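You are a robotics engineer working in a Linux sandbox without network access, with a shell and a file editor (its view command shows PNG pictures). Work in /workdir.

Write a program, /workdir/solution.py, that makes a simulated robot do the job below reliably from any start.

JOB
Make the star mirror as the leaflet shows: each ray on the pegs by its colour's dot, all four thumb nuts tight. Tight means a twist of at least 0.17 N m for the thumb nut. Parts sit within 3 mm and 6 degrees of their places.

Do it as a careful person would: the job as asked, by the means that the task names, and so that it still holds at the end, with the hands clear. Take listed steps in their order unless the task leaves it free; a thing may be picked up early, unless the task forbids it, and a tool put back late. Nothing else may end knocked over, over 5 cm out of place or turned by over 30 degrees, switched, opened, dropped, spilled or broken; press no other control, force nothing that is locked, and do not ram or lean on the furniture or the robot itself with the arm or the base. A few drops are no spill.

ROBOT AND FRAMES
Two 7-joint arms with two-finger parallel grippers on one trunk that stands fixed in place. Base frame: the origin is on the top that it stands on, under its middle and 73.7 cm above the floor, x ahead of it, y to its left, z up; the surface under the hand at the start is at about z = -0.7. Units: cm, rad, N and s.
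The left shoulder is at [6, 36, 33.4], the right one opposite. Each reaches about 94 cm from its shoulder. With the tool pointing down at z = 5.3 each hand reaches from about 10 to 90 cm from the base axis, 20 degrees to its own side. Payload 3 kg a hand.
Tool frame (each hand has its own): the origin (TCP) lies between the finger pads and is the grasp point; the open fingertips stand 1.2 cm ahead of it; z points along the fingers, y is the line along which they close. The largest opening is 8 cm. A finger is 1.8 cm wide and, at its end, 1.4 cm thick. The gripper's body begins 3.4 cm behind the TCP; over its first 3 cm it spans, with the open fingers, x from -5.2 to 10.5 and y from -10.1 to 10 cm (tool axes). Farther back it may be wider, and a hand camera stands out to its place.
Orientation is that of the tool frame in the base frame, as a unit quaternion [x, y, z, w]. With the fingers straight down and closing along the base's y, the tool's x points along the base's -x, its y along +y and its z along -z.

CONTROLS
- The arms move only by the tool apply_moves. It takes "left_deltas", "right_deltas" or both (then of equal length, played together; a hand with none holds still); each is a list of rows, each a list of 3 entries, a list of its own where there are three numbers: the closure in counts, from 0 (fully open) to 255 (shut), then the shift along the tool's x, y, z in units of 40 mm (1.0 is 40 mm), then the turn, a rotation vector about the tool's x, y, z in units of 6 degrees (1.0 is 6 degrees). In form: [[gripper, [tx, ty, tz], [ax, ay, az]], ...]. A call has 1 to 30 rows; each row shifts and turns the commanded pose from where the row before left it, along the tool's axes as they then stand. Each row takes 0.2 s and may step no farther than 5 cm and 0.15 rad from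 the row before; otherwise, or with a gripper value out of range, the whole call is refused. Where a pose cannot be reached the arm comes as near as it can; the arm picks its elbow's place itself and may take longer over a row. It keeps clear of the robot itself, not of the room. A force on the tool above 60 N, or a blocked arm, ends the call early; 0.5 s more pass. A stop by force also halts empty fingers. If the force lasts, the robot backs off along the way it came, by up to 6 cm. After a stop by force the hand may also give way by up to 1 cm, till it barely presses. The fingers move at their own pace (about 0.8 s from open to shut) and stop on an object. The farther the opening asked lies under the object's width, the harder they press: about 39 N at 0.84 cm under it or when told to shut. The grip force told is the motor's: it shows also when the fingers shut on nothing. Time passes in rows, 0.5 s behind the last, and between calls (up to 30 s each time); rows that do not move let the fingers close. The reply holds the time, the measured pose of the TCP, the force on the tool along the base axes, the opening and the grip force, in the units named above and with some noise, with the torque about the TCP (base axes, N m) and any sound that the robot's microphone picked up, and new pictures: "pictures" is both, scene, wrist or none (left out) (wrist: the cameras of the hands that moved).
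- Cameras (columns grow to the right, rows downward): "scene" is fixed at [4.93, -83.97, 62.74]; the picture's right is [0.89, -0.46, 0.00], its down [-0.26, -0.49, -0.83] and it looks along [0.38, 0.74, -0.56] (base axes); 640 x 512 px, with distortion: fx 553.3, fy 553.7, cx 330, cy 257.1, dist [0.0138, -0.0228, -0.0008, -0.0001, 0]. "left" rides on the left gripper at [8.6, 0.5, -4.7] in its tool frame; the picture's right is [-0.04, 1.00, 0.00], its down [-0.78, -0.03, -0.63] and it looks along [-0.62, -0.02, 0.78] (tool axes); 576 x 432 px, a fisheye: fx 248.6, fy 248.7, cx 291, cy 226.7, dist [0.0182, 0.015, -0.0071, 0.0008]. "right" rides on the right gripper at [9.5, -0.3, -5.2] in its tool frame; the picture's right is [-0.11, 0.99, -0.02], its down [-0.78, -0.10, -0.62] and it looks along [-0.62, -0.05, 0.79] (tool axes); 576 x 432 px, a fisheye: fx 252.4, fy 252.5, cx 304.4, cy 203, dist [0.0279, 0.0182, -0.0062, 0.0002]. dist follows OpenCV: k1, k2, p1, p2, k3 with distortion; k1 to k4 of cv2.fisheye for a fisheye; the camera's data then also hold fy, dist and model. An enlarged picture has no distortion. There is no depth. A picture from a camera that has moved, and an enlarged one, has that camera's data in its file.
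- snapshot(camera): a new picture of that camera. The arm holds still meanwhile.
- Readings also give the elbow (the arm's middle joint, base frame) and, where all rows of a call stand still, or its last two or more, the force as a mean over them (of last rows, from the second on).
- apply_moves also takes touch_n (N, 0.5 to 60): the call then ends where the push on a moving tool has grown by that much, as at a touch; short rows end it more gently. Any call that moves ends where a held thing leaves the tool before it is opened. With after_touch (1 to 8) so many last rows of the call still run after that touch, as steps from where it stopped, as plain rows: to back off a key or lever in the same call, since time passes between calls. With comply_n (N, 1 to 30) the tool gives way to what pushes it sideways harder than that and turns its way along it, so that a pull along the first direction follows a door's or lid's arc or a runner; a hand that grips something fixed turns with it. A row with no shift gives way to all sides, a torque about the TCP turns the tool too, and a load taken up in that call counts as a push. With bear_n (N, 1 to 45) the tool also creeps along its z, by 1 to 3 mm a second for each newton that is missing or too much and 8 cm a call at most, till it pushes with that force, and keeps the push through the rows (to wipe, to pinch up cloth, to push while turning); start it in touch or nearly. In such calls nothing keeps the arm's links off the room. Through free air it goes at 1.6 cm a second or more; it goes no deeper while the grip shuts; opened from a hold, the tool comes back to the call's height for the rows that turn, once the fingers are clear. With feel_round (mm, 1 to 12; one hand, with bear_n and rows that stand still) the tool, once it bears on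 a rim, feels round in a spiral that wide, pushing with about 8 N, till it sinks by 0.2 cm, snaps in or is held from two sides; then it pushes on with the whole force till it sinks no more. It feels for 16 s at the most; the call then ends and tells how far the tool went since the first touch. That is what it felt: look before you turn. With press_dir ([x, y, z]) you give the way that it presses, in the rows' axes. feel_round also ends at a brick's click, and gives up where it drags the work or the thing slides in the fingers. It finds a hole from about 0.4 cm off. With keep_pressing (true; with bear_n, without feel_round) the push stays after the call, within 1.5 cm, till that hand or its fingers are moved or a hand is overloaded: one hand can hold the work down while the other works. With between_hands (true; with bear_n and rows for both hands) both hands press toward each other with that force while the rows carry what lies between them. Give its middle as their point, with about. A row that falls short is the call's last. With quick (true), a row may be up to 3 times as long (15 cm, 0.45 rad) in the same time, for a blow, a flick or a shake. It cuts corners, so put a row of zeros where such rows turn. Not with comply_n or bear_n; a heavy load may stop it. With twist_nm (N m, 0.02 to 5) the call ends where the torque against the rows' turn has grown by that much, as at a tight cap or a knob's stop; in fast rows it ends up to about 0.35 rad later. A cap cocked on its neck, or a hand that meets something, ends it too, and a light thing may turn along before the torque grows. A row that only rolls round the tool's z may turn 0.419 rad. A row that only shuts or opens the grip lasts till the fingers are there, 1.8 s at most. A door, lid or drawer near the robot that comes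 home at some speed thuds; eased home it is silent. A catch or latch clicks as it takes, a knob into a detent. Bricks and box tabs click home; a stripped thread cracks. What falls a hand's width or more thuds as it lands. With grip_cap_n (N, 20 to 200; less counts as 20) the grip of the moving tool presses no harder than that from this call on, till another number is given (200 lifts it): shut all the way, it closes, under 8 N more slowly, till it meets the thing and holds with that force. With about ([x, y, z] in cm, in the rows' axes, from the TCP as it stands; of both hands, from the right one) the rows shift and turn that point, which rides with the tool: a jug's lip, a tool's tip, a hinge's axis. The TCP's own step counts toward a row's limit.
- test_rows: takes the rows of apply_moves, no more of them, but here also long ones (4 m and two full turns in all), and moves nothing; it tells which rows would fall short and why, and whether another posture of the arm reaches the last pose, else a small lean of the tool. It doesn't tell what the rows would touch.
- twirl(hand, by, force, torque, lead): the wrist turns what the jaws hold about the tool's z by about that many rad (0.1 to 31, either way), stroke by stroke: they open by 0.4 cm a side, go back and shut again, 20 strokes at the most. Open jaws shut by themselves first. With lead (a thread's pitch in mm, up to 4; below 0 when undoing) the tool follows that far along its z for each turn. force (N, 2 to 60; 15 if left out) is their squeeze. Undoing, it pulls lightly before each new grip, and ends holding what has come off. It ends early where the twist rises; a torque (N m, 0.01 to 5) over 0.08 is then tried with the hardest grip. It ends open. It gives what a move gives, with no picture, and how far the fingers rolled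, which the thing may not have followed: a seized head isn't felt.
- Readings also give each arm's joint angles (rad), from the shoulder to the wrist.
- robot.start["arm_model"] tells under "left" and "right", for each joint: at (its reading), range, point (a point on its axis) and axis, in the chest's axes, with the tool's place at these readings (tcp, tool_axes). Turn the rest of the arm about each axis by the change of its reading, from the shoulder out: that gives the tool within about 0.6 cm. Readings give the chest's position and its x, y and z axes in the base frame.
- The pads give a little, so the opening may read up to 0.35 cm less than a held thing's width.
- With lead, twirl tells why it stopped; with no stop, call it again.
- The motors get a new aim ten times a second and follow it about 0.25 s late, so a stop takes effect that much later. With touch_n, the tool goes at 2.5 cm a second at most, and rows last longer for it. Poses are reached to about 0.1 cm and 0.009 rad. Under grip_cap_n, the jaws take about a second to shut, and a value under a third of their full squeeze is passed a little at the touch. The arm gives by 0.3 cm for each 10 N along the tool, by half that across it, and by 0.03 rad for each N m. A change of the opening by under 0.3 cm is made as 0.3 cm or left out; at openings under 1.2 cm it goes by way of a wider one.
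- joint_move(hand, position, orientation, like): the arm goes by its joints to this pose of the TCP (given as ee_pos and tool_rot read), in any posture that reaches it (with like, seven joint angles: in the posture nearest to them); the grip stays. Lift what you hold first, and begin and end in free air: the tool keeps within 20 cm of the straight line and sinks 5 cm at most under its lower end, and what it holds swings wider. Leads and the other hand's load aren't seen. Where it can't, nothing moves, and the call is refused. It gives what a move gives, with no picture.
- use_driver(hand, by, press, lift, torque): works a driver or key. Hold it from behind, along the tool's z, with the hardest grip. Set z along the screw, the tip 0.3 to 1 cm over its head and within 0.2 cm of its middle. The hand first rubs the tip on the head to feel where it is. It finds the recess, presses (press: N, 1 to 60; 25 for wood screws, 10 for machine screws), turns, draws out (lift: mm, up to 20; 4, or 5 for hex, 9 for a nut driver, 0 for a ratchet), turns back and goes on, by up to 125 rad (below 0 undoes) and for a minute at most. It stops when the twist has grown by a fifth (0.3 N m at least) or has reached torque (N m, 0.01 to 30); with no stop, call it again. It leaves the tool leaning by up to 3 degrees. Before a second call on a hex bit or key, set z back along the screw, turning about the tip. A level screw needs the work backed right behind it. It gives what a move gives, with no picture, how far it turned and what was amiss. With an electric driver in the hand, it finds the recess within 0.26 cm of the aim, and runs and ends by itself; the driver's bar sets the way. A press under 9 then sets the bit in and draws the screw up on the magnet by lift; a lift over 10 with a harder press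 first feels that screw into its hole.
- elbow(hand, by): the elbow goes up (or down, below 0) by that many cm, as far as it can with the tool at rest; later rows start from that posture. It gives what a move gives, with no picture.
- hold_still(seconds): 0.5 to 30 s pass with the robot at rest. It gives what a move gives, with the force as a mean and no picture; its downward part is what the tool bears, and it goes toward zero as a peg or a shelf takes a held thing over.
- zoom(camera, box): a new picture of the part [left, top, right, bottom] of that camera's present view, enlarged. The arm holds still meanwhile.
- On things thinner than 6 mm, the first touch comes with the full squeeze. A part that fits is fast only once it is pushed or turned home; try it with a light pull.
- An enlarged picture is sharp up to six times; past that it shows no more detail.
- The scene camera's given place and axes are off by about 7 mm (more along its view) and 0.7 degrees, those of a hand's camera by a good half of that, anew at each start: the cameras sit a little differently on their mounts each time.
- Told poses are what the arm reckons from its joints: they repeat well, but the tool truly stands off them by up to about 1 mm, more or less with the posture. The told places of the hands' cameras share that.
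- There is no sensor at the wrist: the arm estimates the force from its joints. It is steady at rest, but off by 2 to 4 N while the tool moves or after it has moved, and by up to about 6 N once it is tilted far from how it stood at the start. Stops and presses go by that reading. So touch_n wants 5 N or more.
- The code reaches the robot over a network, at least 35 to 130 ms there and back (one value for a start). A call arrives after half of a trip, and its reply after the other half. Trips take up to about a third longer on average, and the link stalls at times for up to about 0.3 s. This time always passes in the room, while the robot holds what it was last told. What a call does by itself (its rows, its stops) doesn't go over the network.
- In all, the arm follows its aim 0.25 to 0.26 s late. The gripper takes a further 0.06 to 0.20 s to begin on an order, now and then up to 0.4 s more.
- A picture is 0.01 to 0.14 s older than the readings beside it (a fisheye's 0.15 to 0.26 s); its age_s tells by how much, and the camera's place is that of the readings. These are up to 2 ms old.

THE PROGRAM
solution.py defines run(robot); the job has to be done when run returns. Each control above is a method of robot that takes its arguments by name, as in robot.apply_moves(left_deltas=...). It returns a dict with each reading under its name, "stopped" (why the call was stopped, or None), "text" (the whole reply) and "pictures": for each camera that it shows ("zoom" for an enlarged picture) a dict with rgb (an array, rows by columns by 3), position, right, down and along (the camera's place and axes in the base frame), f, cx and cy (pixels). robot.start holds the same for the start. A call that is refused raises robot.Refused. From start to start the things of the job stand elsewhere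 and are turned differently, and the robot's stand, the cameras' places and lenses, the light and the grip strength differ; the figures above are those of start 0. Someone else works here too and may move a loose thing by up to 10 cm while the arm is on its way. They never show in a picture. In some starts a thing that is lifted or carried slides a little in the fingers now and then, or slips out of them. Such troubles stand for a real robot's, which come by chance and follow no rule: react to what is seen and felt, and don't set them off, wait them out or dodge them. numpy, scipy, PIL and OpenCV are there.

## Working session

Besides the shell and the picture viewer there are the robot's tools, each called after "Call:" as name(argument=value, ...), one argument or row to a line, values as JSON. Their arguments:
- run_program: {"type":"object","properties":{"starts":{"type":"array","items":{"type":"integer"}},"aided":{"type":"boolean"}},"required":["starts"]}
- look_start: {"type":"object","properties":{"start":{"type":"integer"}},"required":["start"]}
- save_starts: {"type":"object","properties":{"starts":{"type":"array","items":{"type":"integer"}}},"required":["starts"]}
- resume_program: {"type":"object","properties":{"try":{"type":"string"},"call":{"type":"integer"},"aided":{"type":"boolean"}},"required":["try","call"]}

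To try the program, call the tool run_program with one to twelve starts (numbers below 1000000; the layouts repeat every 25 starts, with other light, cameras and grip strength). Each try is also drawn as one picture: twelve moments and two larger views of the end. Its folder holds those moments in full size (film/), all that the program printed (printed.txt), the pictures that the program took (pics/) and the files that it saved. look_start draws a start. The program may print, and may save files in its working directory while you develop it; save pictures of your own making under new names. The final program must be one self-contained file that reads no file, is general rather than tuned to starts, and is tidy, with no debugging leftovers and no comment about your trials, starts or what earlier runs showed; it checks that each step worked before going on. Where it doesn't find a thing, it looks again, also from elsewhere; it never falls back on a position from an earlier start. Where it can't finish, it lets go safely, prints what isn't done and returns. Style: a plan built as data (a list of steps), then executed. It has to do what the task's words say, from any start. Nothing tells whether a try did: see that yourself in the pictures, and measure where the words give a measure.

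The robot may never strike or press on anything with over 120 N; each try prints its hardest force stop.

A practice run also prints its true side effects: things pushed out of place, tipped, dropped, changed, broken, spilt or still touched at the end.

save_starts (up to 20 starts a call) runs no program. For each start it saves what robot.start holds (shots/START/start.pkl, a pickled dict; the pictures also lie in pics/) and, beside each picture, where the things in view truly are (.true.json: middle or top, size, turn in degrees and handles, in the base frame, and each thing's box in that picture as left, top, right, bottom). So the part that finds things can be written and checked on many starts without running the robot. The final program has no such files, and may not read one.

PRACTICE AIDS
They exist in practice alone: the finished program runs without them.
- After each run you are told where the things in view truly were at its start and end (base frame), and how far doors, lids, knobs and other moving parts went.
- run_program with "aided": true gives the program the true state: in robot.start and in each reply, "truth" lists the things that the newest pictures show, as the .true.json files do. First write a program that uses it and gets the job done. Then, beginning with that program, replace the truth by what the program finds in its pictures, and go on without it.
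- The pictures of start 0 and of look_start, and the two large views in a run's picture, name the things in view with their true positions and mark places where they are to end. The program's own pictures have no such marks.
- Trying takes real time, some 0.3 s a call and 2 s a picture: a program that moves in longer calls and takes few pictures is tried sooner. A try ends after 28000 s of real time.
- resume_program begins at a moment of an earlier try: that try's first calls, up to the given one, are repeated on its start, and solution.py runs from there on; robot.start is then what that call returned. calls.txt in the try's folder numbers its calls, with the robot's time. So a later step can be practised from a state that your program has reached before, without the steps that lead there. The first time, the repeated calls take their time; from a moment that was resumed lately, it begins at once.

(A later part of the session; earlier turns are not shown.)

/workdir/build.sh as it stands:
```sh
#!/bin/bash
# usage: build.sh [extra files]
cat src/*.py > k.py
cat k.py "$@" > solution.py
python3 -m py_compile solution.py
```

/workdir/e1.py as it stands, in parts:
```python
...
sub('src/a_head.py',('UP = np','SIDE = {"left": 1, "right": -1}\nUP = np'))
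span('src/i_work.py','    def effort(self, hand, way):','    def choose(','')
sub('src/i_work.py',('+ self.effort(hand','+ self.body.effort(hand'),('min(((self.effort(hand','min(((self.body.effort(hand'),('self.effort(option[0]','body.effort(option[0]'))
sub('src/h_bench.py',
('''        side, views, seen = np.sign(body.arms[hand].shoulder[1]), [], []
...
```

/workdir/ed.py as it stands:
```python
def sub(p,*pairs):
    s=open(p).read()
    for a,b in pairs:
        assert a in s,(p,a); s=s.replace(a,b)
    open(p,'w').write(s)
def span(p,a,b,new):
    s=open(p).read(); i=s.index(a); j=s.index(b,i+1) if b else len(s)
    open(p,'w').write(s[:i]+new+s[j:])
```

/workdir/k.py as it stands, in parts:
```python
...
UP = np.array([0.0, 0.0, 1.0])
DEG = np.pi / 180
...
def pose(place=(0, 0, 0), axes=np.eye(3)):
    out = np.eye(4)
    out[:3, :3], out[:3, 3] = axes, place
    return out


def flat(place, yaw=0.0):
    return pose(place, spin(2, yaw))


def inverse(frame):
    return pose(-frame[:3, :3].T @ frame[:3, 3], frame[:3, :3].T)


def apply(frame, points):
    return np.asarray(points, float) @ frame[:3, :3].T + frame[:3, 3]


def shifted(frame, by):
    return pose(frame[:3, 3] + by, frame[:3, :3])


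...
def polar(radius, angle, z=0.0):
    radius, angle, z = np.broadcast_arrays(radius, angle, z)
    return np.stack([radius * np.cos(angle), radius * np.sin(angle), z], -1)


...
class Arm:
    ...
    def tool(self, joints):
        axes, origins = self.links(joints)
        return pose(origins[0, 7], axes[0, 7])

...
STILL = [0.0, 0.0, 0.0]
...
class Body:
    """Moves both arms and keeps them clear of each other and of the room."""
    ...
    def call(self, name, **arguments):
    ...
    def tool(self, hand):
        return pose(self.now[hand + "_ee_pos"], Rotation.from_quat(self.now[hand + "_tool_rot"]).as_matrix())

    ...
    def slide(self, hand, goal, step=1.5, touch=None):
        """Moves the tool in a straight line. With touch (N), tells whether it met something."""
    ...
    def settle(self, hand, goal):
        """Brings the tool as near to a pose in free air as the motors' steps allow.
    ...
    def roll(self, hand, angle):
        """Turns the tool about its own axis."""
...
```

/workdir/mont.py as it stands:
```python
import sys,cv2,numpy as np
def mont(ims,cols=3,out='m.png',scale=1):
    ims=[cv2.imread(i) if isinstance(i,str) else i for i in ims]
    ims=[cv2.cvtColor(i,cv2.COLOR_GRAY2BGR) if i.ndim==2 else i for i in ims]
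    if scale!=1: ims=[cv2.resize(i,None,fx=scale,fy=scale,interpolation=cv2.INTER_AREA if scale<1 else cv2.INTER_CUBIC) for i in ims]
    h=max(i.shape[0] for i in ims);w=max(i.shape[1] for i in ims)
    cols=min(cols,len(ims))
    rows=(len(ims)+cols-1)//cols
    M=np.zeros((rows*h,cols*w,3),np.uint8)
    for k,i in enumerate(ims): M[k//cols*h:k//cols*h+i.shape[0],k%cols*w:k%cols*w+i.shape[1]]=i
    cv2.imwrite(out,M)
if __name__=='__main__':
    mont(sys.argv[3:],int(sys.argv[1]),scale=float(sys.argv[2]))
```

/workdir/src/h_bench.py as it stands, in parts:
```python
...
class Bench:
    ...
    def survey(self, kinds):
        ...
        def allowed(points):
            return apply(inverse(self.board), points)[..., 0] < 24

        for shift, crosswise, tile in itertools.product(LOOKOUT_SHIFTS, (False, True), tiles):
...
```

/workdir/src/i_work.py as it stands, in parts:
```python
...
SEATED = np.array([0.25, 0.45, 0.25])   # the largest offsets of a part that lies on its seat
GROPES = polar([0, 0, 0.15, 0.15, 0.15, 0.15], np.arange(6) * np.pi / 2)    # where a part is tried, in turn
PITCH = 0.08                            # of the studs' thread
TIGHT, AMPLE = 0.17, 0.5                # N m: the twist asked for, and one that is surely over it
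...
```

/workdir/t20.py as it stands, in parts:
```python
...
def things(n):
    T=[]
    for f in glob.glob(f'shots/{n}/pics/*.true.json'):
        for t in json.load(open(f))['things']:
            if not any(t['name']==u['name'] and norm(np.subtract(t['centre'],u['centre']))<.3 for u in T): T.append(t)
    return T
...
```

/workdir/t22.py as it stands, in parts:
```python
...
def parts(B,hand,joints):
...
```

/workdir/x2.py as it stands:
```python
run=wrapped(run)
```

```bash
cd /workdir && sed -n '345,368p' runs/039_start18/log.txt | grep -v "S0.[0-4]\|!!" | cut -c1-200; cd runs/039_start18; python3 ../../mont.py 4 0.75 v0474.jpg v0482.jpg v0490.jpg v0525.jpg $(ls v05[56]*.jpg | head -4) && mv m.png ../../; cd ../..; for d in runs/03[2-9]* runs/040*; do [ -f $d/log.txt ] && python3 - $d <<'E'
import sys,re
L=open(sys.argv[1]+'/log.txt').read().split('\n'); out=[]; cur=None
for l in L:
    if l.strip().startswith('insert'): cur=[l.split()[1][1:],l.split('<')[0].split()[-1],0,l.split('<')[2].split('t')[1][:4]]; out.append(cur); d=len(l)-len(l.lstrip())
    elif cur and len(l)-len(l.lstrip())<=d: cur=None
    elif cur and l.strip().startswith('board'): cur[2]+=1
print(sys.argv[1],len(out),[o for o in out if o[2]>1])
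E
done
```

```text
 choose  thumb nut<18.56 51.30 -0.16 y-19.1 t0.0> thumb nut at 0 -> {left thumb nut<18.56 51.30 -0.16 y-19.1 t0.0> <0.00 0.00 1.73 y15.0 t0.0>}
 pick  {left thumb nut<18.56 51.30 -0.16 y-19.1 t0.0> <0.00 0.00 1.73 y15.0 t0.0>} @664 #544
  locate #550 thumb nut <18.56 51.30 -0.16 y-19.1 t0.0> -> S0.83<18.59 51.35 -0.19 y-19.6 t0.1> d [ 0.01  0.05 -0.03  0.11 -0.04 -0.48] 0.1s
  locate #554 thumb nut <18.59 51.35 -0.19 y-19.6 t0.0> -> S0.90<18.58 51.31 -0.19 y-19.6 t0.1> d [ 0.   -0.04  0.    0.12 -0.04  0.  ] 0.1s
  closed 2.18 56.10 [-0.6 -1.4 -0.4] <18.60 51.32 1.55 y-4.6 t0.1> [-1.12 -0.02 -2.53 -1.82]
 insert  {left thumb nut<18.58 51.31 -0.19 y-19.6 t0.0> <0.00 0.00 1.73 y15.0 t0.0>} thumb nut at 0 @686 #559
  locate #561 thumb nut <18.57 51.28 5.79 y-19.7 t0.1> -> S0.93<18.55 51.31 5.75 y-19.2 t0.2> d [-0.03  0.02 -0.04  0.23 -0.08  0.45] 0.1s
  ODD refused joint_move it found no way there; nothing moved [-0.27  0.14 -0.78  2.83 -2.7  -0.23 -1.55] [ 0.63  0.11 -0.    2.68 -0.    0.36  0.35]
  ODD refused joint_move it found no way there; nothing moved [-0.27  0.14 -0.78  2.83 -2.7  -0.23 -1.55] [ 0.18  0.13 -0.39  2.75 -1.35  0.06 -0.6 ]
  board #566 0.99 [ 0.06 -0.01 -0.    0.04] 
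  locate #569 thumb nut <39.70 11.57 5.21 y149.6 t0.1> -> S0.89<39.76 11.60 5.24 y149.8 t0.1> d [-0.04 -0.05  0.03  0.13 -0.12  0.19] 0.1s
    #571 apply_moves stopped in row 15 (left hand): the force on the tool changed by as much as was asked; the commanded   <39.72 11.53 5.21 y163.8 t0.3>
  board #574 0.99 [-0.02  0.04 -0.02  0.01] 
  locate #577 thumb nut <39.72 11.56 5.20 y149.3 t0.1> -> S0.89<39.66 11.57 5.15 y149.3 t0.1> d [ 0.06  0.03 -0.05  0.2  -0.    0.02] 0.1s
    #579 apply_moves stopped in row 14 (left hand): the force on the tool changed by as much as was asked; the commanded   <39.76 11.56 5.26 y163.8 t0.3>
  board #582 0.99 [-0.01  0.01 -0.01 -0.01] 
  locate #585 thumb nut <39.54 11.57 5.14 y149.3 t0.0> -> S0.89<39.59 11.55 5.22 y149.4 t0.1> d [-0.05 -0.02  0.08  0.08 -0.03  0.06] 0.1s
    #587 apply_moves stopped in row 15 (left hand): the force on the tool changed by as much as was asked; the commanded   <39.62 11.56 5.20 y163.8 t0.3>
  board #590 0.99 [-0.05 -0.04  0.01 -0.01] 
  locate #593 thumb nut <39.64 11.35 5.17 y149.4 t0.1> -> S0.89<39.60 11.36 5.14 y149.5 t0.1> d [ 0.04  0.01 -0.03  0.03  0.05  0.08] 0.1s
    #595 apply_moves stopped in row 13 (left hand): the force on the tool changed by as much as was asked; the commanded   <39.69 11.36 5.32 y163.8 t0.3>
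  board #598 0.99 [-0.01  0.   -0.01  0.  ] 
  locate #601 thumb nut <39.77 11.54 5.15 y149.5 t0.0> -> S0.88<39.81 11.54 5.22 y149.7 t0.1> d [-0.03 -0.02  0.07  0.05 -0.06  0.2 ] 0.1s
    #603 apply_moves stopped in row 14 (left hand): the force on the tool changed by as much as was asked; the commanded   <39.81 11.50 5.31 y163.8 t0.3>
runs/032_start101 13 []
runs/032_start102 19 [['right', 'ray', 2, '0.0>']]
runs/032_start104 19 [['left', 'nut', 2, '0.0>'], ['left', 'nut', 2, '0.0>']]
runs/032_start136 12 [['left', 'ray', 2, '0.0>'], ['left', 'ray', 6, '0.0>'], ['left', 'ray', 6, '0.0>']]
runs/033_start100 15 []
runs/033_start105 15 [['left', 'nut', 3, '0.0>']]
runs/033_start161 15 [['left', 'nut', 3, '10.0'], ['left', 'nut', 2, '0.0>']]
runs/033_start186 15 [['left', 'nut', 2, '0.0>']]
runs/034_start126 15 [['left', 'nut', 2, '10.0']]
runs/034_start128 15 [['right', 'ray', 2, '10.0']]
runs/034_start134 15 [['left', 'nut', 2, '0.0>']]
runs/034_start211 20 []
runs/037_start13 0 []
runs/038_start12 15 []
runs/038_start13 16 [['left', 'nut', 2, '0.0>']]
runs/038_start17 4 []
runs/039_start17 15 [['right', 'nut', 3, '20.0']]
runs/039_start18 16 [['left', 'nut', 6, '0.0>'], ['left', 'nut', 6, '0.0>'], ['left', 'nut', 2, '10.0']]
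runs/039_start19 15 [['left', 'nut', 2, '0.0>']]
runs/039_start20 15 []
runs/040_start21 15 []
runs/040_start22 0 []
runs/040_start23 15 [['left', 'ring', 2, '0.0>'], ['left', 'nut', 3, '10.0'], ['left', 'nut', 6, '0.0>']]
runs/040_start24 15 []
```

View /workdir/m.png

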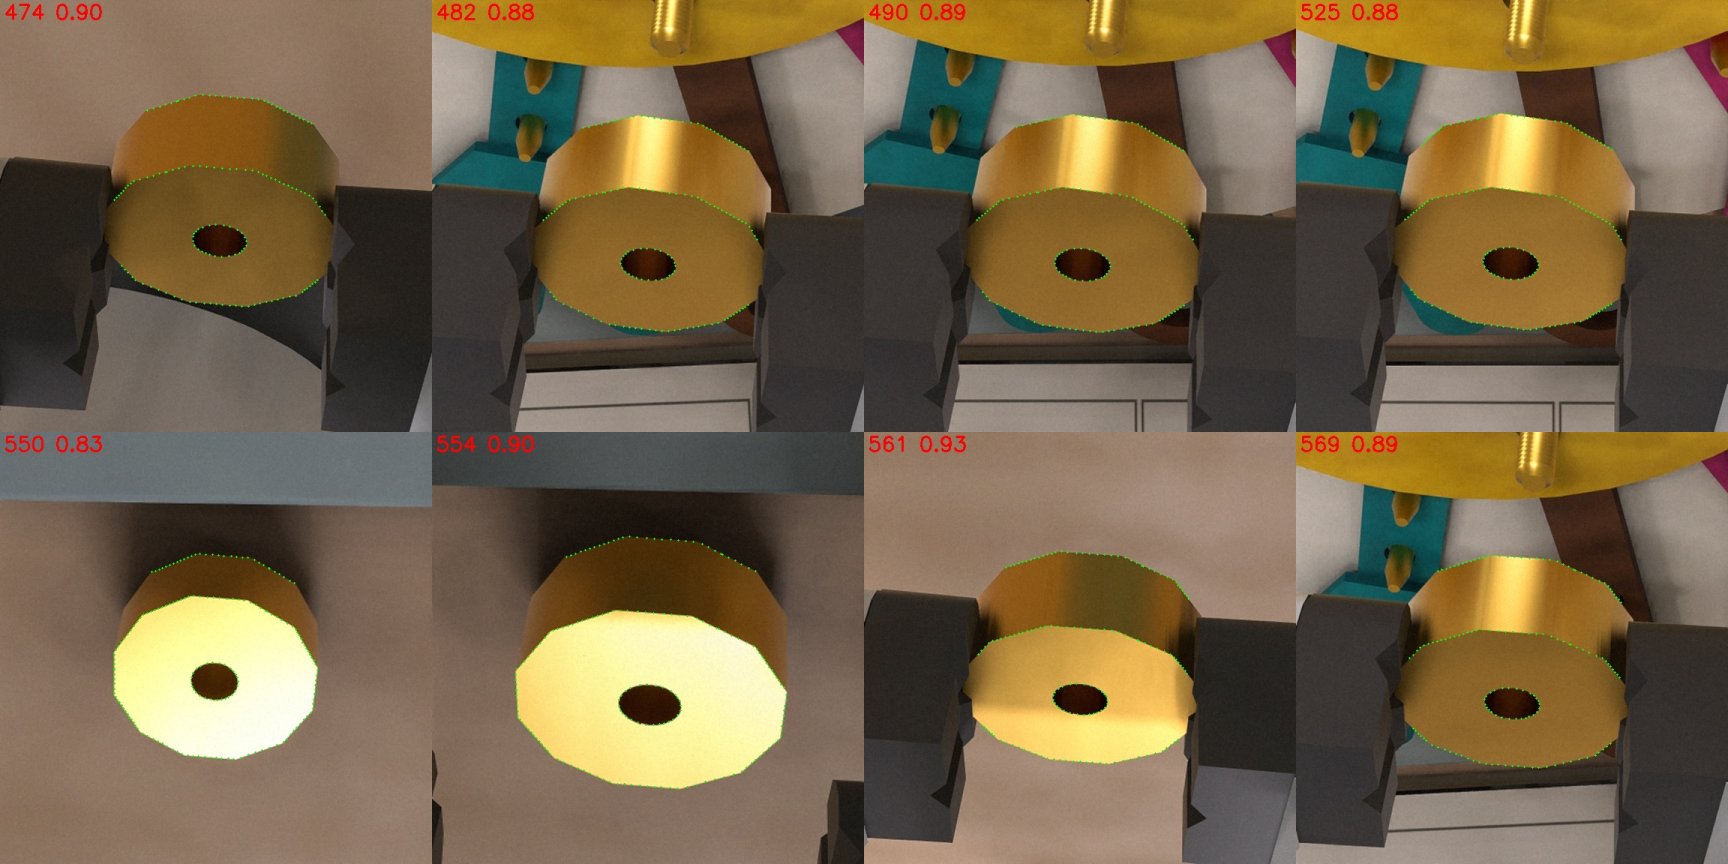

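```bash
cd /workdir && cat > x9.py <<'E'
def run(robot):
    B=Body(robot); h='left'; B.closure[h]=255; T=B.tool(h); print(T[:3,3])
    top=shifted(T,0.9*UP); B.slide(h,top)
    np.set_printoptions(suppress=True,precision=2)
    for mode in ('6','14','feel'):
        for d in [(0,0),(.08,0),(-.08,0),(0,.08),(0,-.08),(.16,0),(-.16,0),(0,.16),(0,-.16),(0,.25)]:
            aim=B.settle(h,shifted(top,(*d,0))); p=B.tool(h)[:3,3]-T[:3,3]
            hit=B.slide(h,shifted(aim,-1.7*UP),.15,14 if mode=='14' else 6); q=B.tool(h)[:3,3]-T[:3,3]; f=B.now[h+'_ft_force']; extra=''
            if mode=='feel' and q[2]>-.3:
                c=B.now['clock']
                r=B.call('apply_moves',left_deltas=[[255,STILL,STILL]]*2,bear_n=6,feel_round=3)
                extra=(B.tool(h)[:3,3]-T[:3,3],B.now[h+'_ft_force'],round(B.now['clock']-c),r['stopped'],[l[:150] for l in r['text'].split('\n') if l and not l.startswith(('left','right','clock','chest','stopped'))])
                B.aim[h]=B.tool(h)
            print(mode,d,p,q,f,extra)
            B.slide(h,shifted(B.aim[h],(top[2,3]-B.aim[h][2,3])*UP))
E
./build.sh x9.py
```

```text
(no output)
```

Call:
resume_program(
  try="039_start18",
  call=484,
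)

```text
start 18: the program ran to its end; ended at 870 s after 125 calls; force stops 0; side effects: sm nut1 is still touched; picture: runs/042_start18/film.png
truly, at the start (base frame, cm): forked ray middle [28.5, -6.9, 1.5], turned 5.0 degrees; forked ray middle [28.6, 30.9, 1.5], turned -175.0 degrees; forked ray middle [27.9, -15.5, 1.5], turned -11.0 degrees; forked ray middle [42.6, -7.6, 1.5], turned 172.0 degrees; forked ray middle [43.1, 38.4, 1.5], turned 0.0 degrees; forked ray middle [42.0, -15.1, 1.5], turned -178.0 degrees; forked ray middle [43.4, 30.2, 1.5], turned -168.0 degrees; forked ray middle [28.9, 38.3, 1.5], turned -178.0 degrees; hanger strap middle [43.7, 48.2, 1.5], turned 81.0 degrees; round mirror middle [25.7, -29.5, 1.3], turned 119.0 degrees; clamp ring middle [42.2, -24.5, 1.6], turned 72.0 degrees; thumb nut middle [22.0, 41.1, 1.2], turned -75.0 degrees; thumb nut middle [18.5, 51.3, 0.3], turned -74.0 degrees; thumb nut middle [30.2, 48.6, 1.2], turned 99.0 degrees; thumb nut middle [31.5, 54.6, 0.7], turned 62.0 degrees; leaflet middle [62.4, 10.0, 13.4], turned -91.0 degrees
truly, at the end (base frame, cm): forked ray middle [28.5, 7.8, 2.9], turned -157.0 degrees; forked ray middle [39.0, 18.7, 3.1], turned 68.0 degrees; forked ray middle [39.3, 3.5, 3.1], turned -67.0 degrees; forked ray middle [33.0, 3.4, 3.0], turned -112.0 degrees; forked ray middle [43.5, 14.4, 3.1], turned 24.0 degrees; forked ray middle [43.6, 8.0, 3.1], turned -23.0 degrees; forked ray middle [32.8, 18.6, 2.9], turned 113.0 degrees; forked ray middle [28.3, 14.1, 2.9], turned 158.0 degrees; hanger strap middle [44.6, 11.2, 3.1], turned -90.0 degrees; round mirror middle [35.9, 11.1, 3.6], turned -15.0 degrees; clamp ring middle [36.0,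 11.1, 3.5], turned 91.0 degrees; thumb nut middle [22.0, 41.1, 1.2], turned -75.0 degrees; thumb nut middle [40.2, 11.1, 4.8], turned 11.0 degrees; thumb nut middle [30.2, 48.6, 1.2], turned 99.0 degrees; thumb nut middle [31.5, 54.6, 0.5], turned 63.0 degrees; eight-sided backboard middle [36.0, 11.1, 3.4], turned -89.0 degrees
), [0.4, -0.9, -2.0], 11, 'stopped in row 2 (left hand): it sank and bears again, or is held from two sides; the commanded pose is now the measured one', ['the left tool went since the first touch: [-0.11, 0.14, -0.52]'])
feel (0.08, 0) [0.08 0.   0.87] [ 0.16  0.02 -0.11] [1.4, -0.5, -2.9] (array([-0.15,  0.05, -0.69]), [1.6, -1.5, -2.8], 12, 'stopped in row 2 (left hand): it sank and bears again, or is held from two sides; the commanded pose is now the measured one', ['the left tool went since the first touch: [-0.33, 0.04, -0.58]'])
feel (-0.08, 0) [-0.12 -0.03  0.83] [-0.01 -0.04 -0.16] [1.2, 0.2, -2.1] (array([ 0.14,  0.06, -0.3 ]), [0.6, 1.8, 0.9], 17, None, ['the left tool went since the first touch: [0.13, 0.15, -0.12]'])
feel (0, 0.08) [-0.02  0.11  0.86] [ 0.05  0.14 -0.15] [2.2, 0.3, -2.0] (array([-0.05,  0.09, -0.24]), [3.2, -2.9, -3.3], 14, 'stopped in row 2 (left hand): it sank and bears again, or is held from two sides; the commanded pose is now the measured one', ['the left tool went since the first touch: [-0.13, -0.03, -0.06]'])
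feel (0, -0.08) [-0.01 -0.11  0.82] [-0.05 -0.11 -0.03] [1.9, 1.4, -3.3] (array([ 0.02, -0.61, -0.37]), [2.3, 1.4, -3.2], 10, 'stopped in row 2 (left hand): it sank and bears again, or is held from two sides; the commanded pose is now the measured one', ['the left tool went since the first touch: [0.01, -0.48, -0.28]'])
feel (0.16, 0) [0.21 0.02 0.93] [ 0.22  0.02 -0.22] [2.0, -0.2, -3.2] (array([ 0.19,  0.19, -0.29]), [2.4, -3.5, 2.0], 17, None, ['the left tool went since the first touch: [-0.02, 0.18, 0.02]'])
feel (-0.16, 0) [-0.16 -0.01  0.88] [-0.17  0.02 -0.12] [1.5, -0.8, -1.8] (array([-0.15,  0.04, -0.68]), [2.5, -0.4, -1.1], 13, 'stopped in row 2 (left hand): it sank and bears again, or is held from two sides; the commanded pose is now the measured one', ['the left tool went since the first touch: [-0.02, 0.07, -0.55]'])
feel (0, 0.16) [0.05 0.17 0.88] [ 0.08  0.11 -0.15] [1.5, 0.6, -2.5] (array([ 0.02,  0.26, -0.18]), [-0.8, -1.0, 2.2], 17, None, ['the left tool went since the first touch: [-0.03, 0.1, -0.01]'])
feel (0, -0.16) [-0.03 -0.16  0.83] [-0.07 -0.14  0.08] [-0.4, 0.3, -2.8] (array([-0.34, -0.21, -0.18]), [0.5, 0.6, 3.5], 17, None, ['the left tool went since the first touch: [-0.32, -0.05, -0.07]'])
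feel (0, 0.25) [-0.02  0.28  0.89] [ 0.08  0.27 -0.08] [0.4, 1.0, -1.6] (array([ 0.29, -0.46, -0.15]), [2.9, 1.4, 0.4], 10, None, ['the left tool went since the first touch: [0.26, -0.66, -0.01]'])
```

```bash
cd /workdir && cut -c1-120 runs/042_start18/printed.txt | head -22; grep -n -A40 "insert  {left thumb nut" runs/040_start23/log.txt | grep -v "closed\|board" | cut -c1-75,128-190 | tail -42
```

```text
[39.79 11.59  5.62]
6 (0, 0) [-0.02 -0.01  0.85] [-0.05 -0.03 -0.02] [0.0, -0.4, 0.4] 
6 (0.08, 0) [0.07 0.01 0.89] [ 0.09 -0.01  0.01] [1.4, -1.0, 0.0] 
6 (-0.08, 0) [-0.07 -0.03  0.86] [-0.11 -0.02 -0.69] [1.7, -0.8, 1.3] 
6 (0, 0.08) [-0.02  0.13  0.84] [0.01 0.1  0.42] [0.9, 0.0, 0.7] 
6 (0, -0.08) [-0.04 -0.12  0.87] [-0.04 -0.13  0.42] [1.2, 0.0, -0.7] 
6 (0.16, 0) [ 0.16 -0.05  0.91] [ 0.15 -0.03  0.44] [1.2, -1.1, 0.3] 
6 (-0.16, 0) [-0.2  -0.05  0.85] [-0.13 -0.01 -0.24] [0.3, -0.2, 0.6] 
6 (0, 0.16) [0.   0.16 0.89] [0.04 0.14 0.54] [-0.5, 0.6, 0.5] 
6 (0, -0.16) [-0.01 -0.2   0.89] [ 0.   -0.18  0.54] [-0.8, 1.3, 0.5] 
6 (0, 0.25) [-0.05  0.24  0.9 ] [-0.04  0.21  0.53] [0.0, 0.9, 0.4] 
14 (0, 0) [ 0.05 -0.02  0.85] [ 0.09 -0.04 -0.17] [0.2, 1.5, 0.1] 
14 (0.08, 0) [0.08 0.03 0.92] [0.11 0.01 0.4 ] [-0.2, 1.0, 1.9] 
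14 (-0.08, 0) [-0.08 -0.03  0.89] [-0.05 -0.06 -0.29] [-0.7, -0.1, 1.1] 
14 (0, 0.08) [-0.04  0.05  0.89] [ 0.04  0.   -0.26] [2.2, -1.2, -2.4] 
14 (0, -0.08) [ 0.02 -0.11  0.83] [-0.02 -0.2  -0.14] [0.3, -1.2, -2.1] 
14 (0.16, 0) [ 0.16 -0.03  0.81] [ 0.16 -0.06 -0.16] [-1.8, -0.4, -1.9] 
14 (-0.16, 0) [-0.18 -0.04  0.9 ] [-0.15 -0.08 -0.31] [1.1, -0.5, -2.3] 
14 (0, 0.16) [0.01 0.13 0.86] [ 0.05  0.09 -0.31] [1.3, -1.3, -1.3] 
14 (0, -0.16) [-0.03 -0.15  0.88] [ 0.03 -0.21 -0.15] [1.0, -0.3, -1.4] 
14 (0, 0.25) [-0.04  0.25  0.86] [ 0.02  0.23 -0.16] [0.4, -1.5, -3.3] 
feel (0, 0) [ 0.   -0.02  0.87] [-0.03 -0.08 -0.1 ] [1.7, -0.7, -2.0] (array([-0.16,  0.05, -0.69]), [0.4, -0.9, -2.0], 
376-    #754 apply_moves stopped in row 18 (left hand): the force on the to<30.53 16.46 4.66 y158.4 t0.3>
378-  locate #759 thumb nut <30.51 16.46 2.94 y-105.9 t0.0> -> S0.86<30.49 0.03 30.24] 0.8s
379-  offsets [0.03 0.01 0.56]
380- confirm  left thumb nut<30.51 16.46 2.94 y-105.9 t0.0> thumb nut at 90
381-tighten  thumb nut at 90 @980 #759
382- straddle  thumb nut<30.49 16.46 2.88 y-75.5 t0.0> thumb nut at 90 @980
384-  locate #768 thumb nut <30.53 16.40 2.84 y-75.6 t0.0> -> S0.83<30.53 1.34  0.19] 0.1s
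385-  -> right
399- wrench  right -> False
400- twists -0.09/2.05 -0.01/2.05 0.12/2.05 0.12/2.05 -0.09/2.05 -0.10/2.0505 0.22/2.05 -0.03/2.05 -0.04/2.05 0.04/2.05 -0.06/2.05 -0.04/2
402- wrench  right -> False
403- twists -0.13/2.05 -0.09/2.05 -0.08/2.05 0.08/2.05 -0.10/2.05 -0.03/2.05 -0.08/2.05 0.02/2.05 0.01/2.05 0.07/2.05 -0.08/2.05 -0.12/2.0
405- wrench  right -> True
406- twists -0.03/2.05 0.06/2.05 -0.11/2.05 0.04/2.05 -0.04/2.05 0.10/2.05 .15/2.05 0.18/2.05 0.18/2.07 0.15/2.07 0.23/2.11 0.26/2.18
408- locate #888 thumb nut <30.55 16.45 2.78 y-75.5 t0.0> -> S0.80<30.59 1636 19.74] 0.1s
409- offsets [ 0.02  0.2  -0.02]
410-fit  thumb nut at 270 @1147 #888
411- survey  [thumb nut] @1147 #888
412- choose  thumb nut<36.46 43.44 0.59 y15.1 t0.0> thumb nut at 270 -> {le 1.71 y-165.0 t0.0>}
--
417: insert  {left thumb nut<36.46 43.36 0.60 y15.2 t0.0> <0.00 0.00 1.71 y
418-  locate #903 thumb nut <36.45 43.36 6.64 y15.1 t0.0> -> S0.85<36.46 43 -9.26] 0.1s
419-  ODD posture [ 0.74 -0.02  0.15  2.87  0.02  0.29  0.5 ] [ 0.96 -0.02 
421-  locate #909 thumb nut <28.27 8.64 5.05 y-46.0 t0.1> -> S0.83<28.26 8.9  0.08] 0.1s
422-    #911 apply_moves stopped in row 15 (left hand): the force on the to<28.31 8.58 5.09 y158.3 t0.2>
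424-  locate #917 thumb nut <28.31 8.60 5.11 y-45.9 t0.0> -> S0.83<28.32 8.   0.14] 0.1s
425-    #921 apply_moves stopped in row 15 (left hand): the force on the to<28.25 8.57 5.11 y158.3 t0.2>
427-  locate #927 thumb nut <28.06 8.61 5.11 y-45.7 t0.0> -> S0.83<28.05 8.2  0.1 ] 0.1s
428-    #929 apply_moves stopped in row 15 (left hand): the force on the to<28.20 8.62 5.08 y157.7 t0.2>
430-  locate #935 thumb nut <28.22 8.53 5.11 y-46.2 t0.0> -> S0.83<28.21 8.   0.08] 0.1s
431-    #937 apply_moves stopped in row 14 (left hand): the force on the to<28.29 8.45 5.16 y157.7 t0.2>
433-  locate #943 thumb nut <28.38 8.65 5.03 y-46.0 t0.0> -> S0.83<28.38 8.7  0.02] 0.1s
434-    #945 apply_moves stopped in row 14 (left hand): the force on the to<28.43 8.64 5.16 y157.7 t0.1>
436-  locate #951 thumb nut <28.26 8.82 5.08 y-46.0 t0.0> -> S0.82<28.23 8.5  0.06] 0.1s
437-    #953 apply_moves stopped in row 17 (left hand): the force on the to<28.28 8.64 4.73 y157.7 t0.1>
439-  locate #958 thumb nut <28.27 8.64 2.95 y-45.9 t0.0> -> S0.85<28.27 8.  0.09 -28.16] 0.8s
440-  offsets [0.02 0.03 0.55]
441- confirm  left thumb nut<28.27 8.64 2.95 y-45.9 t0.0> thumb nut at 270 
442-tighten  thumb nut at 270 @1230 #958
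443- straddle  thumb nut<28.27 8.67 2.89 y-74.2 t0.0> thumb nut at 270 @123
445-  locate #967 thumb nut <28.31 8.58 2.80 y-74.2 t0.0> -> S0.89<28.31 8.1 29.44] 0.8s
446-  -> right
```

```bash
cd /workdir && cat > x9.py <<'E'
def run(robot):
    B=Body(robot); h='left'; B.closure[h]=255; T=B.tool(h); out=open('o.txt','w')
    T=shifted(T,(-.11,-.02,0)); top=shifted(T,0.9*UP); B.slide(h,top)
    np.set_printoptions(suppress=True,precision=2)
    for d in [(.1,0),(-.1,0),(0,.1),(0,-.1),(.12,.12),(-.12,.12),(-.12,-.12),(.12,-.12),(0,.25),(.25,0)]:
        aim=B.settle(h,shifted(top,(*d,0)))
        hit=B.slide(h,shifted(aim,-1.7*UP),.15,6); q=B.tool(h)[:3,3]-T[:3,3]; extra=''
        if q[2]>-.3:
            c=B.now['clock']
            r=B.call('apply_moves',left_deltas=[[255,STILL,STILL]]*2,bear_n=6,feel_round=3)
            extra=(B.tool(h)[:3,3]-T[:3,3],round(B.now['clock']-c),str(r['stopped'])[28:50])
            B.aim[h]=pose(B.tool(h)[:3,3],T[:3,:3])
        down=B.tool(h)[2,3]-T[2,3]<-.4
        if down: B.roll(h,-2.4)
        B.slide(h,shifted(B.aim[h],(top[2,3]-B.aim[h][2,3])*UP),.3)
        if down: B.roll(h,2.4)
        r=B.call('snapshot',camera=h); tr=r['truth']; tr=tr['things'] if isinstance(tr,dict) and 'things' in tr else tr
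        ring=[t['centre'] for t in tr if 'ring' in t['name']]
        print(d,q,extra,ring,file=out,flush=True)
        if ring and ring[0][2]>2.3: break
E
./build.sh x9.py
```

```text
(no output)
```

Call:
resume_program(
  try="039_start18",
  call=484,
  aided=true,
)

```text
start 18: the program ran to its end; ended at 667 s after 43 calls; force stops 0; side effects: sm nut1 is still touched; picture: runs/043_start18/film.png
truly, at the start (base frame, cm): forked ray middle [28.5, -6.9, 1.5], turned 5.0 degrees; forked ray middle [28.6, 30.9, 1.5], turned -175.0 degrees; forked ray middle [27.9, -15.5, 1.5], turned -11.0 degrees; forked ray middle [42.6, -7.6, 1.5], turned 172.0 degrees; forked ray middle [43.1, 38.4, 1.5], turned 0.0 degrees; forked ray middle [42.0, -15.1, 1.5], turned -178.0 degrees; forked ray middle [43.4, 30.2, 1.5], turned -168.0 degrees; forked ray middle [28.9, 38.3, 1.5], turned -178.0 degrees; hanger strap middle [43.7, 48.2, 1.5], turned 81.0 degrees; round mirror middle [25.7, -29.5, 1.3], turned 119.0 degrees; clamp ring middle [42.2, -24.5, 1.6], turned 72.0 degrees; thumb nut middle [22.0, 41.1, 1.2], turned -75.0 degrees; thumb nut middle [18.5, 51.3, 0.3], turned -74.0 degrees; thumb nut middle [30.2, 48.6, 1.2], turned 99.0 degrees; thumb nut middle [31.5, 54.6, 0.7], turned 62.0 degrees; leaflet middle [62.4, 10.0, 13.4], turned -91.0 degrees
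truly, at the end (base frame, cm): forked ray middle [26.9, 8.7, 1.9], turned -161.0 degrees; forked ray middle [38.1, 18.9, 1.8], turned 65.0 degrees; forked ray middle [37.3, 3.8, 2.2], turned -71.0 degrees; forked ray middle [31.1, 4.1, 2.1], turned -115.0 degrees; forked ray middle [42.3, 14.2, 1.9], turned 20.0 degrees; forked ray middle [42.0, 7.9, 2.1], turned -28.0 degrees; forked ray middle [31.9, 19.1, 1.7], turned 110.0 degrees; forked ray middle [27.2, 15.0, 1.8], turned 154.0 degrees; hanger strap middle [43.2, 11.0, 2.0], turned -94.0 degrees; round mirror middle [34.6, 11.4, 2.5], turned -18.0 degrees; clamp ring middle [34.6, 11.4, 2.4], turned 87.0 degrees; thumb nut middle [21.4, 41.6, 1.2], turned -76.0 degrees; thumb nut middle [40.1, 11.8, 4.8], turned -31.0 degrees; thumb nut middle [29.7, 48.9, 1.2], turned 98.0 degrees; thumb nut middle [31.4, 54.8, 0.7], turned 55.0 degrees; eight-sided backboard middle [34.6, 11.5, 2.3], turned -93.0 degrees
```

```bash
cd /workdir && cat $(ls -d runs/04*_start18 | tail -1)/o.txt
```

```text
(0.1, 0) [ 0.08 -0.02  0.  ] (array([-0.01, -0.04, -0.7 ]), 3, ': it sank and bears ag') [[35.6, 11.5, 2.1]]
(-0.1, 0) [-0.14 -0.01  0.07] (array([ 0.1 , -0.03, -0.63]), 4, ': it sank and bears ag') [[35.5, 11.6, 2.1]]
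(0, 0.1) [0.01 0.12 0.04] (array([-0.09,  0.09, -0.61]), 3, ': it sank and bears ag') [[35.5, 11.7, 2.1]]
(0, -0.1) [-0.09 -0.11  0.14] (array([ 0.21, -0.99, -0.92]), 11, ': it sank and bears ag') [[34.4, 11.8, 2.1]]
(0.12, 0.12) [ 0.09  0.16 -0.81]  [[34.6, 11.7, 2.1]]
(-0.12, 0.12) [-0.14  0.09 -0.28] (array([-0.01,  0.22, -0.95]), 4, ': it sank and bears ag') [[34.6, 11.4, 2.4]]
```

```bash
cd /workdir && cat > x9.py <<'E'
def run(robot):
    B=Body(robot); h='left'; B.closure[h]=255; T=B.tool(h); out=open('o.txt','w')
    T=shifted(T,(-.11,-.02,0)); top=shifted(T,0.9*UP); B.slide(h,top)
    np.set_printoptions(suppress=True,precision=2)
    for d in [(0,0),(.06,0),(-.06,0),(0,.06),(0,-.06),(0,0),(.1,0),(-.1,0),(0,.1),(0,-.1),(0,0),(.1,.1),(-.1,.1),(-.1,-.1),(.1,-.1),(0,0)]:
        aim=B.settle(h,shifted(top,(*d,0))); qs=[]
        for f in (6,12,18):
            B.slide(h,shifted(aim,-1.9*UP),.15,f); qs.append(B.tool(h)[:3,3]-T[:3,3])
            down=qs[-1][2]<-.4
            if down: break
            B.slide(h,shifted(aim,-.5*UP))
        if down: B.roll(h,-2.4)
        B.slide(h,shifted(B.aim[h],(top[2,3]-B.aim[h][2,3])*UP),.3)
        if down: B.roll(h,2.4)
        r=B.call('snapshot',camera=h); tr=r['truth']; tr=tr['things'] if isinstance(tr,dict) and 'things' in tr else tr
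        ring=[t['centre'] for t in tr if 'ring' in t['name']]
        print(d,*qs,ring,file=out,flush=True)
        if ring and ring[0][2]>2.3: break
E
./build.sh x9.py
```

```text
(no output)
```

Call:
resume_program(
  try="039_start18",
  call=484,
  aided=true,
)

```text
start 18: the program crashed; ended at 624 s after 23 calls; force stops 0; side effects: sm nut1 is still touched; picture: runs/044_start18/film.png
truly, at the start (base frame, cm): forked ray middle [28.5, -6.9, 1.5], turned 5.0 degrees; forked ray middle [28.6, 30.9, 1.5], turned -175.0 degrees; forked ray middle [27.9, -15.5, 1.5], turned -11.0 degrees; forked ray middle [42.6, -7.6, 1.5], turned 172.0 degrees; forked ray middle [43.1, 38.4, 1.5], turned 0.0 degrees; forked ray middle [42.0, -15.1, 1.5], turned -178.0 degrees; forked ray middle [43.4, 30.2, 1.5], turned -168.0 degrees; forked ray middle [28.9, 38.3, 1.5], turned -178.0 degrees; hanger strap middle [43.7, 48.2, 1.5], turned 81.0 degrees; round mirror middle [25.7, -29.5, 1.3], turned 119.0 degrees; clamp ring middle [42.2, -24.5, 1.6], turned 72.0 degrees; thumb nut middle [22.0, 41.1, 1.2], turned -75.0 degrees; thumb nut middle [18.5, 51.3, 0.3], turned -74.0 degrees; thumb nut middle [30.2, 48.6, 1.2], turned 99.0 degrees; thumb nut middle [31.5, 54.6, 0.7], turned 62.0 degrees; leaflet middle [62.4, 10.0, 13.4], turned -91.0 degrees
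truly, at the end (base frame, cm): forked ray middle [27.4, 8.8, 1.6], turned -156.0 degrees; forked ray middle [37.9, 19.7, 1.6], turned 69.0 degrees; forked ray middle [38.2, 4.6, 1.6], turned -66.0 degrees; forked ray middle [31.9, 4.4, 1.6], turned -111.0 degrees; forked ray middle [42.5, 15.3, 1.6], turned 24.0 degrees; forked ray middle [42.6, 9.0, 1.6], turned -22.0 degrees; forked ray middle [31.7, 19.6, 1.6], turned 114.0 degrees; forked ray middle [27.3, 15.1, 1.6], turned 158.0 degrees; hanger strap middle [43.6, 12.3, 1.6], turned -89.0 degrees; round mirror middle [34.9, 12.1, 2.2], turned -14.0 degrees; clamp ring middle [34.9, 12.1, 2.1], turned 91.0 degrees; thumb nut middle [20.9, 41.5, 1.2], turned -74.0 degrees; thumb nut middle [39.1, 13.8, 3.1], turned 101.0 degrees; thumb nut middle [29.0, 49.0, 1.2], turned 100.0 degrees; thumb nut middle [31.4, 54.9, 0.8], turned 51.0 degrees; eight-sided backboard middle [34.9, 12.1, 2.0], turned -89.0 degrees
Traceback (most recent call last):
  File "solution.py", line 1668, in run
    if down: B.roll(h,-2.4)
             ~~~~~~^^^^^^^^
  File "solution.py", line 466, in roll
    raise Trouble(stopped or f"the {hand} wrist can turn no farther")
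<run_path>.Trouble: stopped in row 6 (left hand): the held thing left the tool; the commanded pose is now the measured one
```

```bash
cd /workdir && cat $(ls -d runs/04*_start18 | tail -1)/o.txt
```

```text
(0, 0) [-0.03  0.01 -0.68] [[35.6, 11.5, 2.1]]
(0.06, 0) [ 0.09  0.01 -0.63] [[35.6, 11.6, 2.1]]
(-0.06, 0) [-0.04 -0.01 -0.6 ] [[34.9, 12.0, 2.1]]
```

```bash
cd /workdir && python3 - <<'E'
from ed import *
sub('src/i_work.py',('''GROPES = polar([0, 0, 0.15, 0.15, 0.15, 0.15], np.arange(6) * np.pi / 2)    # where a part is tried, in turn
''','''GROPES = polar(np.repeat([0, 0.08, 0.15], (2, 5, 5)), np.arange(12) * 144 * DEG)    # where a part is tried, in turn
'''))
sub('src/h_bench.py',('''            return apply(inverse(self.board), points)[..., 0] < 24
''','''            """Leaves out the wall, and the leaflet with its pictures of the parts."""
            x, y, _ = np.moveaxis(apply(inverse(self.board), points), -1, 0)
            return x < np.where(np.abs(y) < 27, 17, 24)
'''))
E
./build.sh dev.py x2.py; python3 - <<'E'
from t20 import *
for n in range(25):
    T=things(n); b=[t for t in T if 'leaf' in t['name']][0]; r=[t for t in T if 'ray' in t['name']]
    room=flat((*np.mean([t['centre'][:2] for t in r],0),r[0]['foot_top_z'][0]+.1),(b['yaw']+90)*DEG)
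    print(n,apply(inverse(room),b['centre'])[:2],max(apply(inverse(room),t['centre'])[0] for t in T if t['name'].split()[-1] in('ray','nut','ring','mirror','strap')).round(1),end=' | ')
print(b['size'])
E
```

```text
0 [28.15  1.  ] 7.9 | 1 [27.43  0.3 ] 7.8 | 2 [27.82 -1.98] 8.4 | 3 [26.4  -4.25] 8.5 | 4 [27.49 -3.86] 8.4 | 5 [28.34  3.03] 8.3 | 6 [28.72  1.46] 8.8 | 7 [27.38  0.03] 7.5 | 8 [27.89  8.47] 8.6 | 9 [28.15 -0.06] 7.4 | 10 [26.67  0.1 ] 8.2 | 11 [29.15 -5.71] 7.5 | 12 [26.86  1.13] 8.6 | 13 [27.72  0.64] 7.6 | 14 [28.72  1.51] 7.9 | 15 [28.96  1.09] 8.4 | 16 [27.96  0.29] 7.4 | 17 [28.05 -0.15] 7.4 | 18 [26.8  -1.12] 7.4 | 19 [27.91 -3.99] 9.3 | 20 [27.42 -0.99] 8.8 | 21 [28.1  -0.19] 7.7 | 22 [27.85 -3.51] 7.8 | 23 [29.58 -7.41] 7.8 | 24 [27.62  3.67] 9.7 | [38.9, 17.8, 24.6]
```

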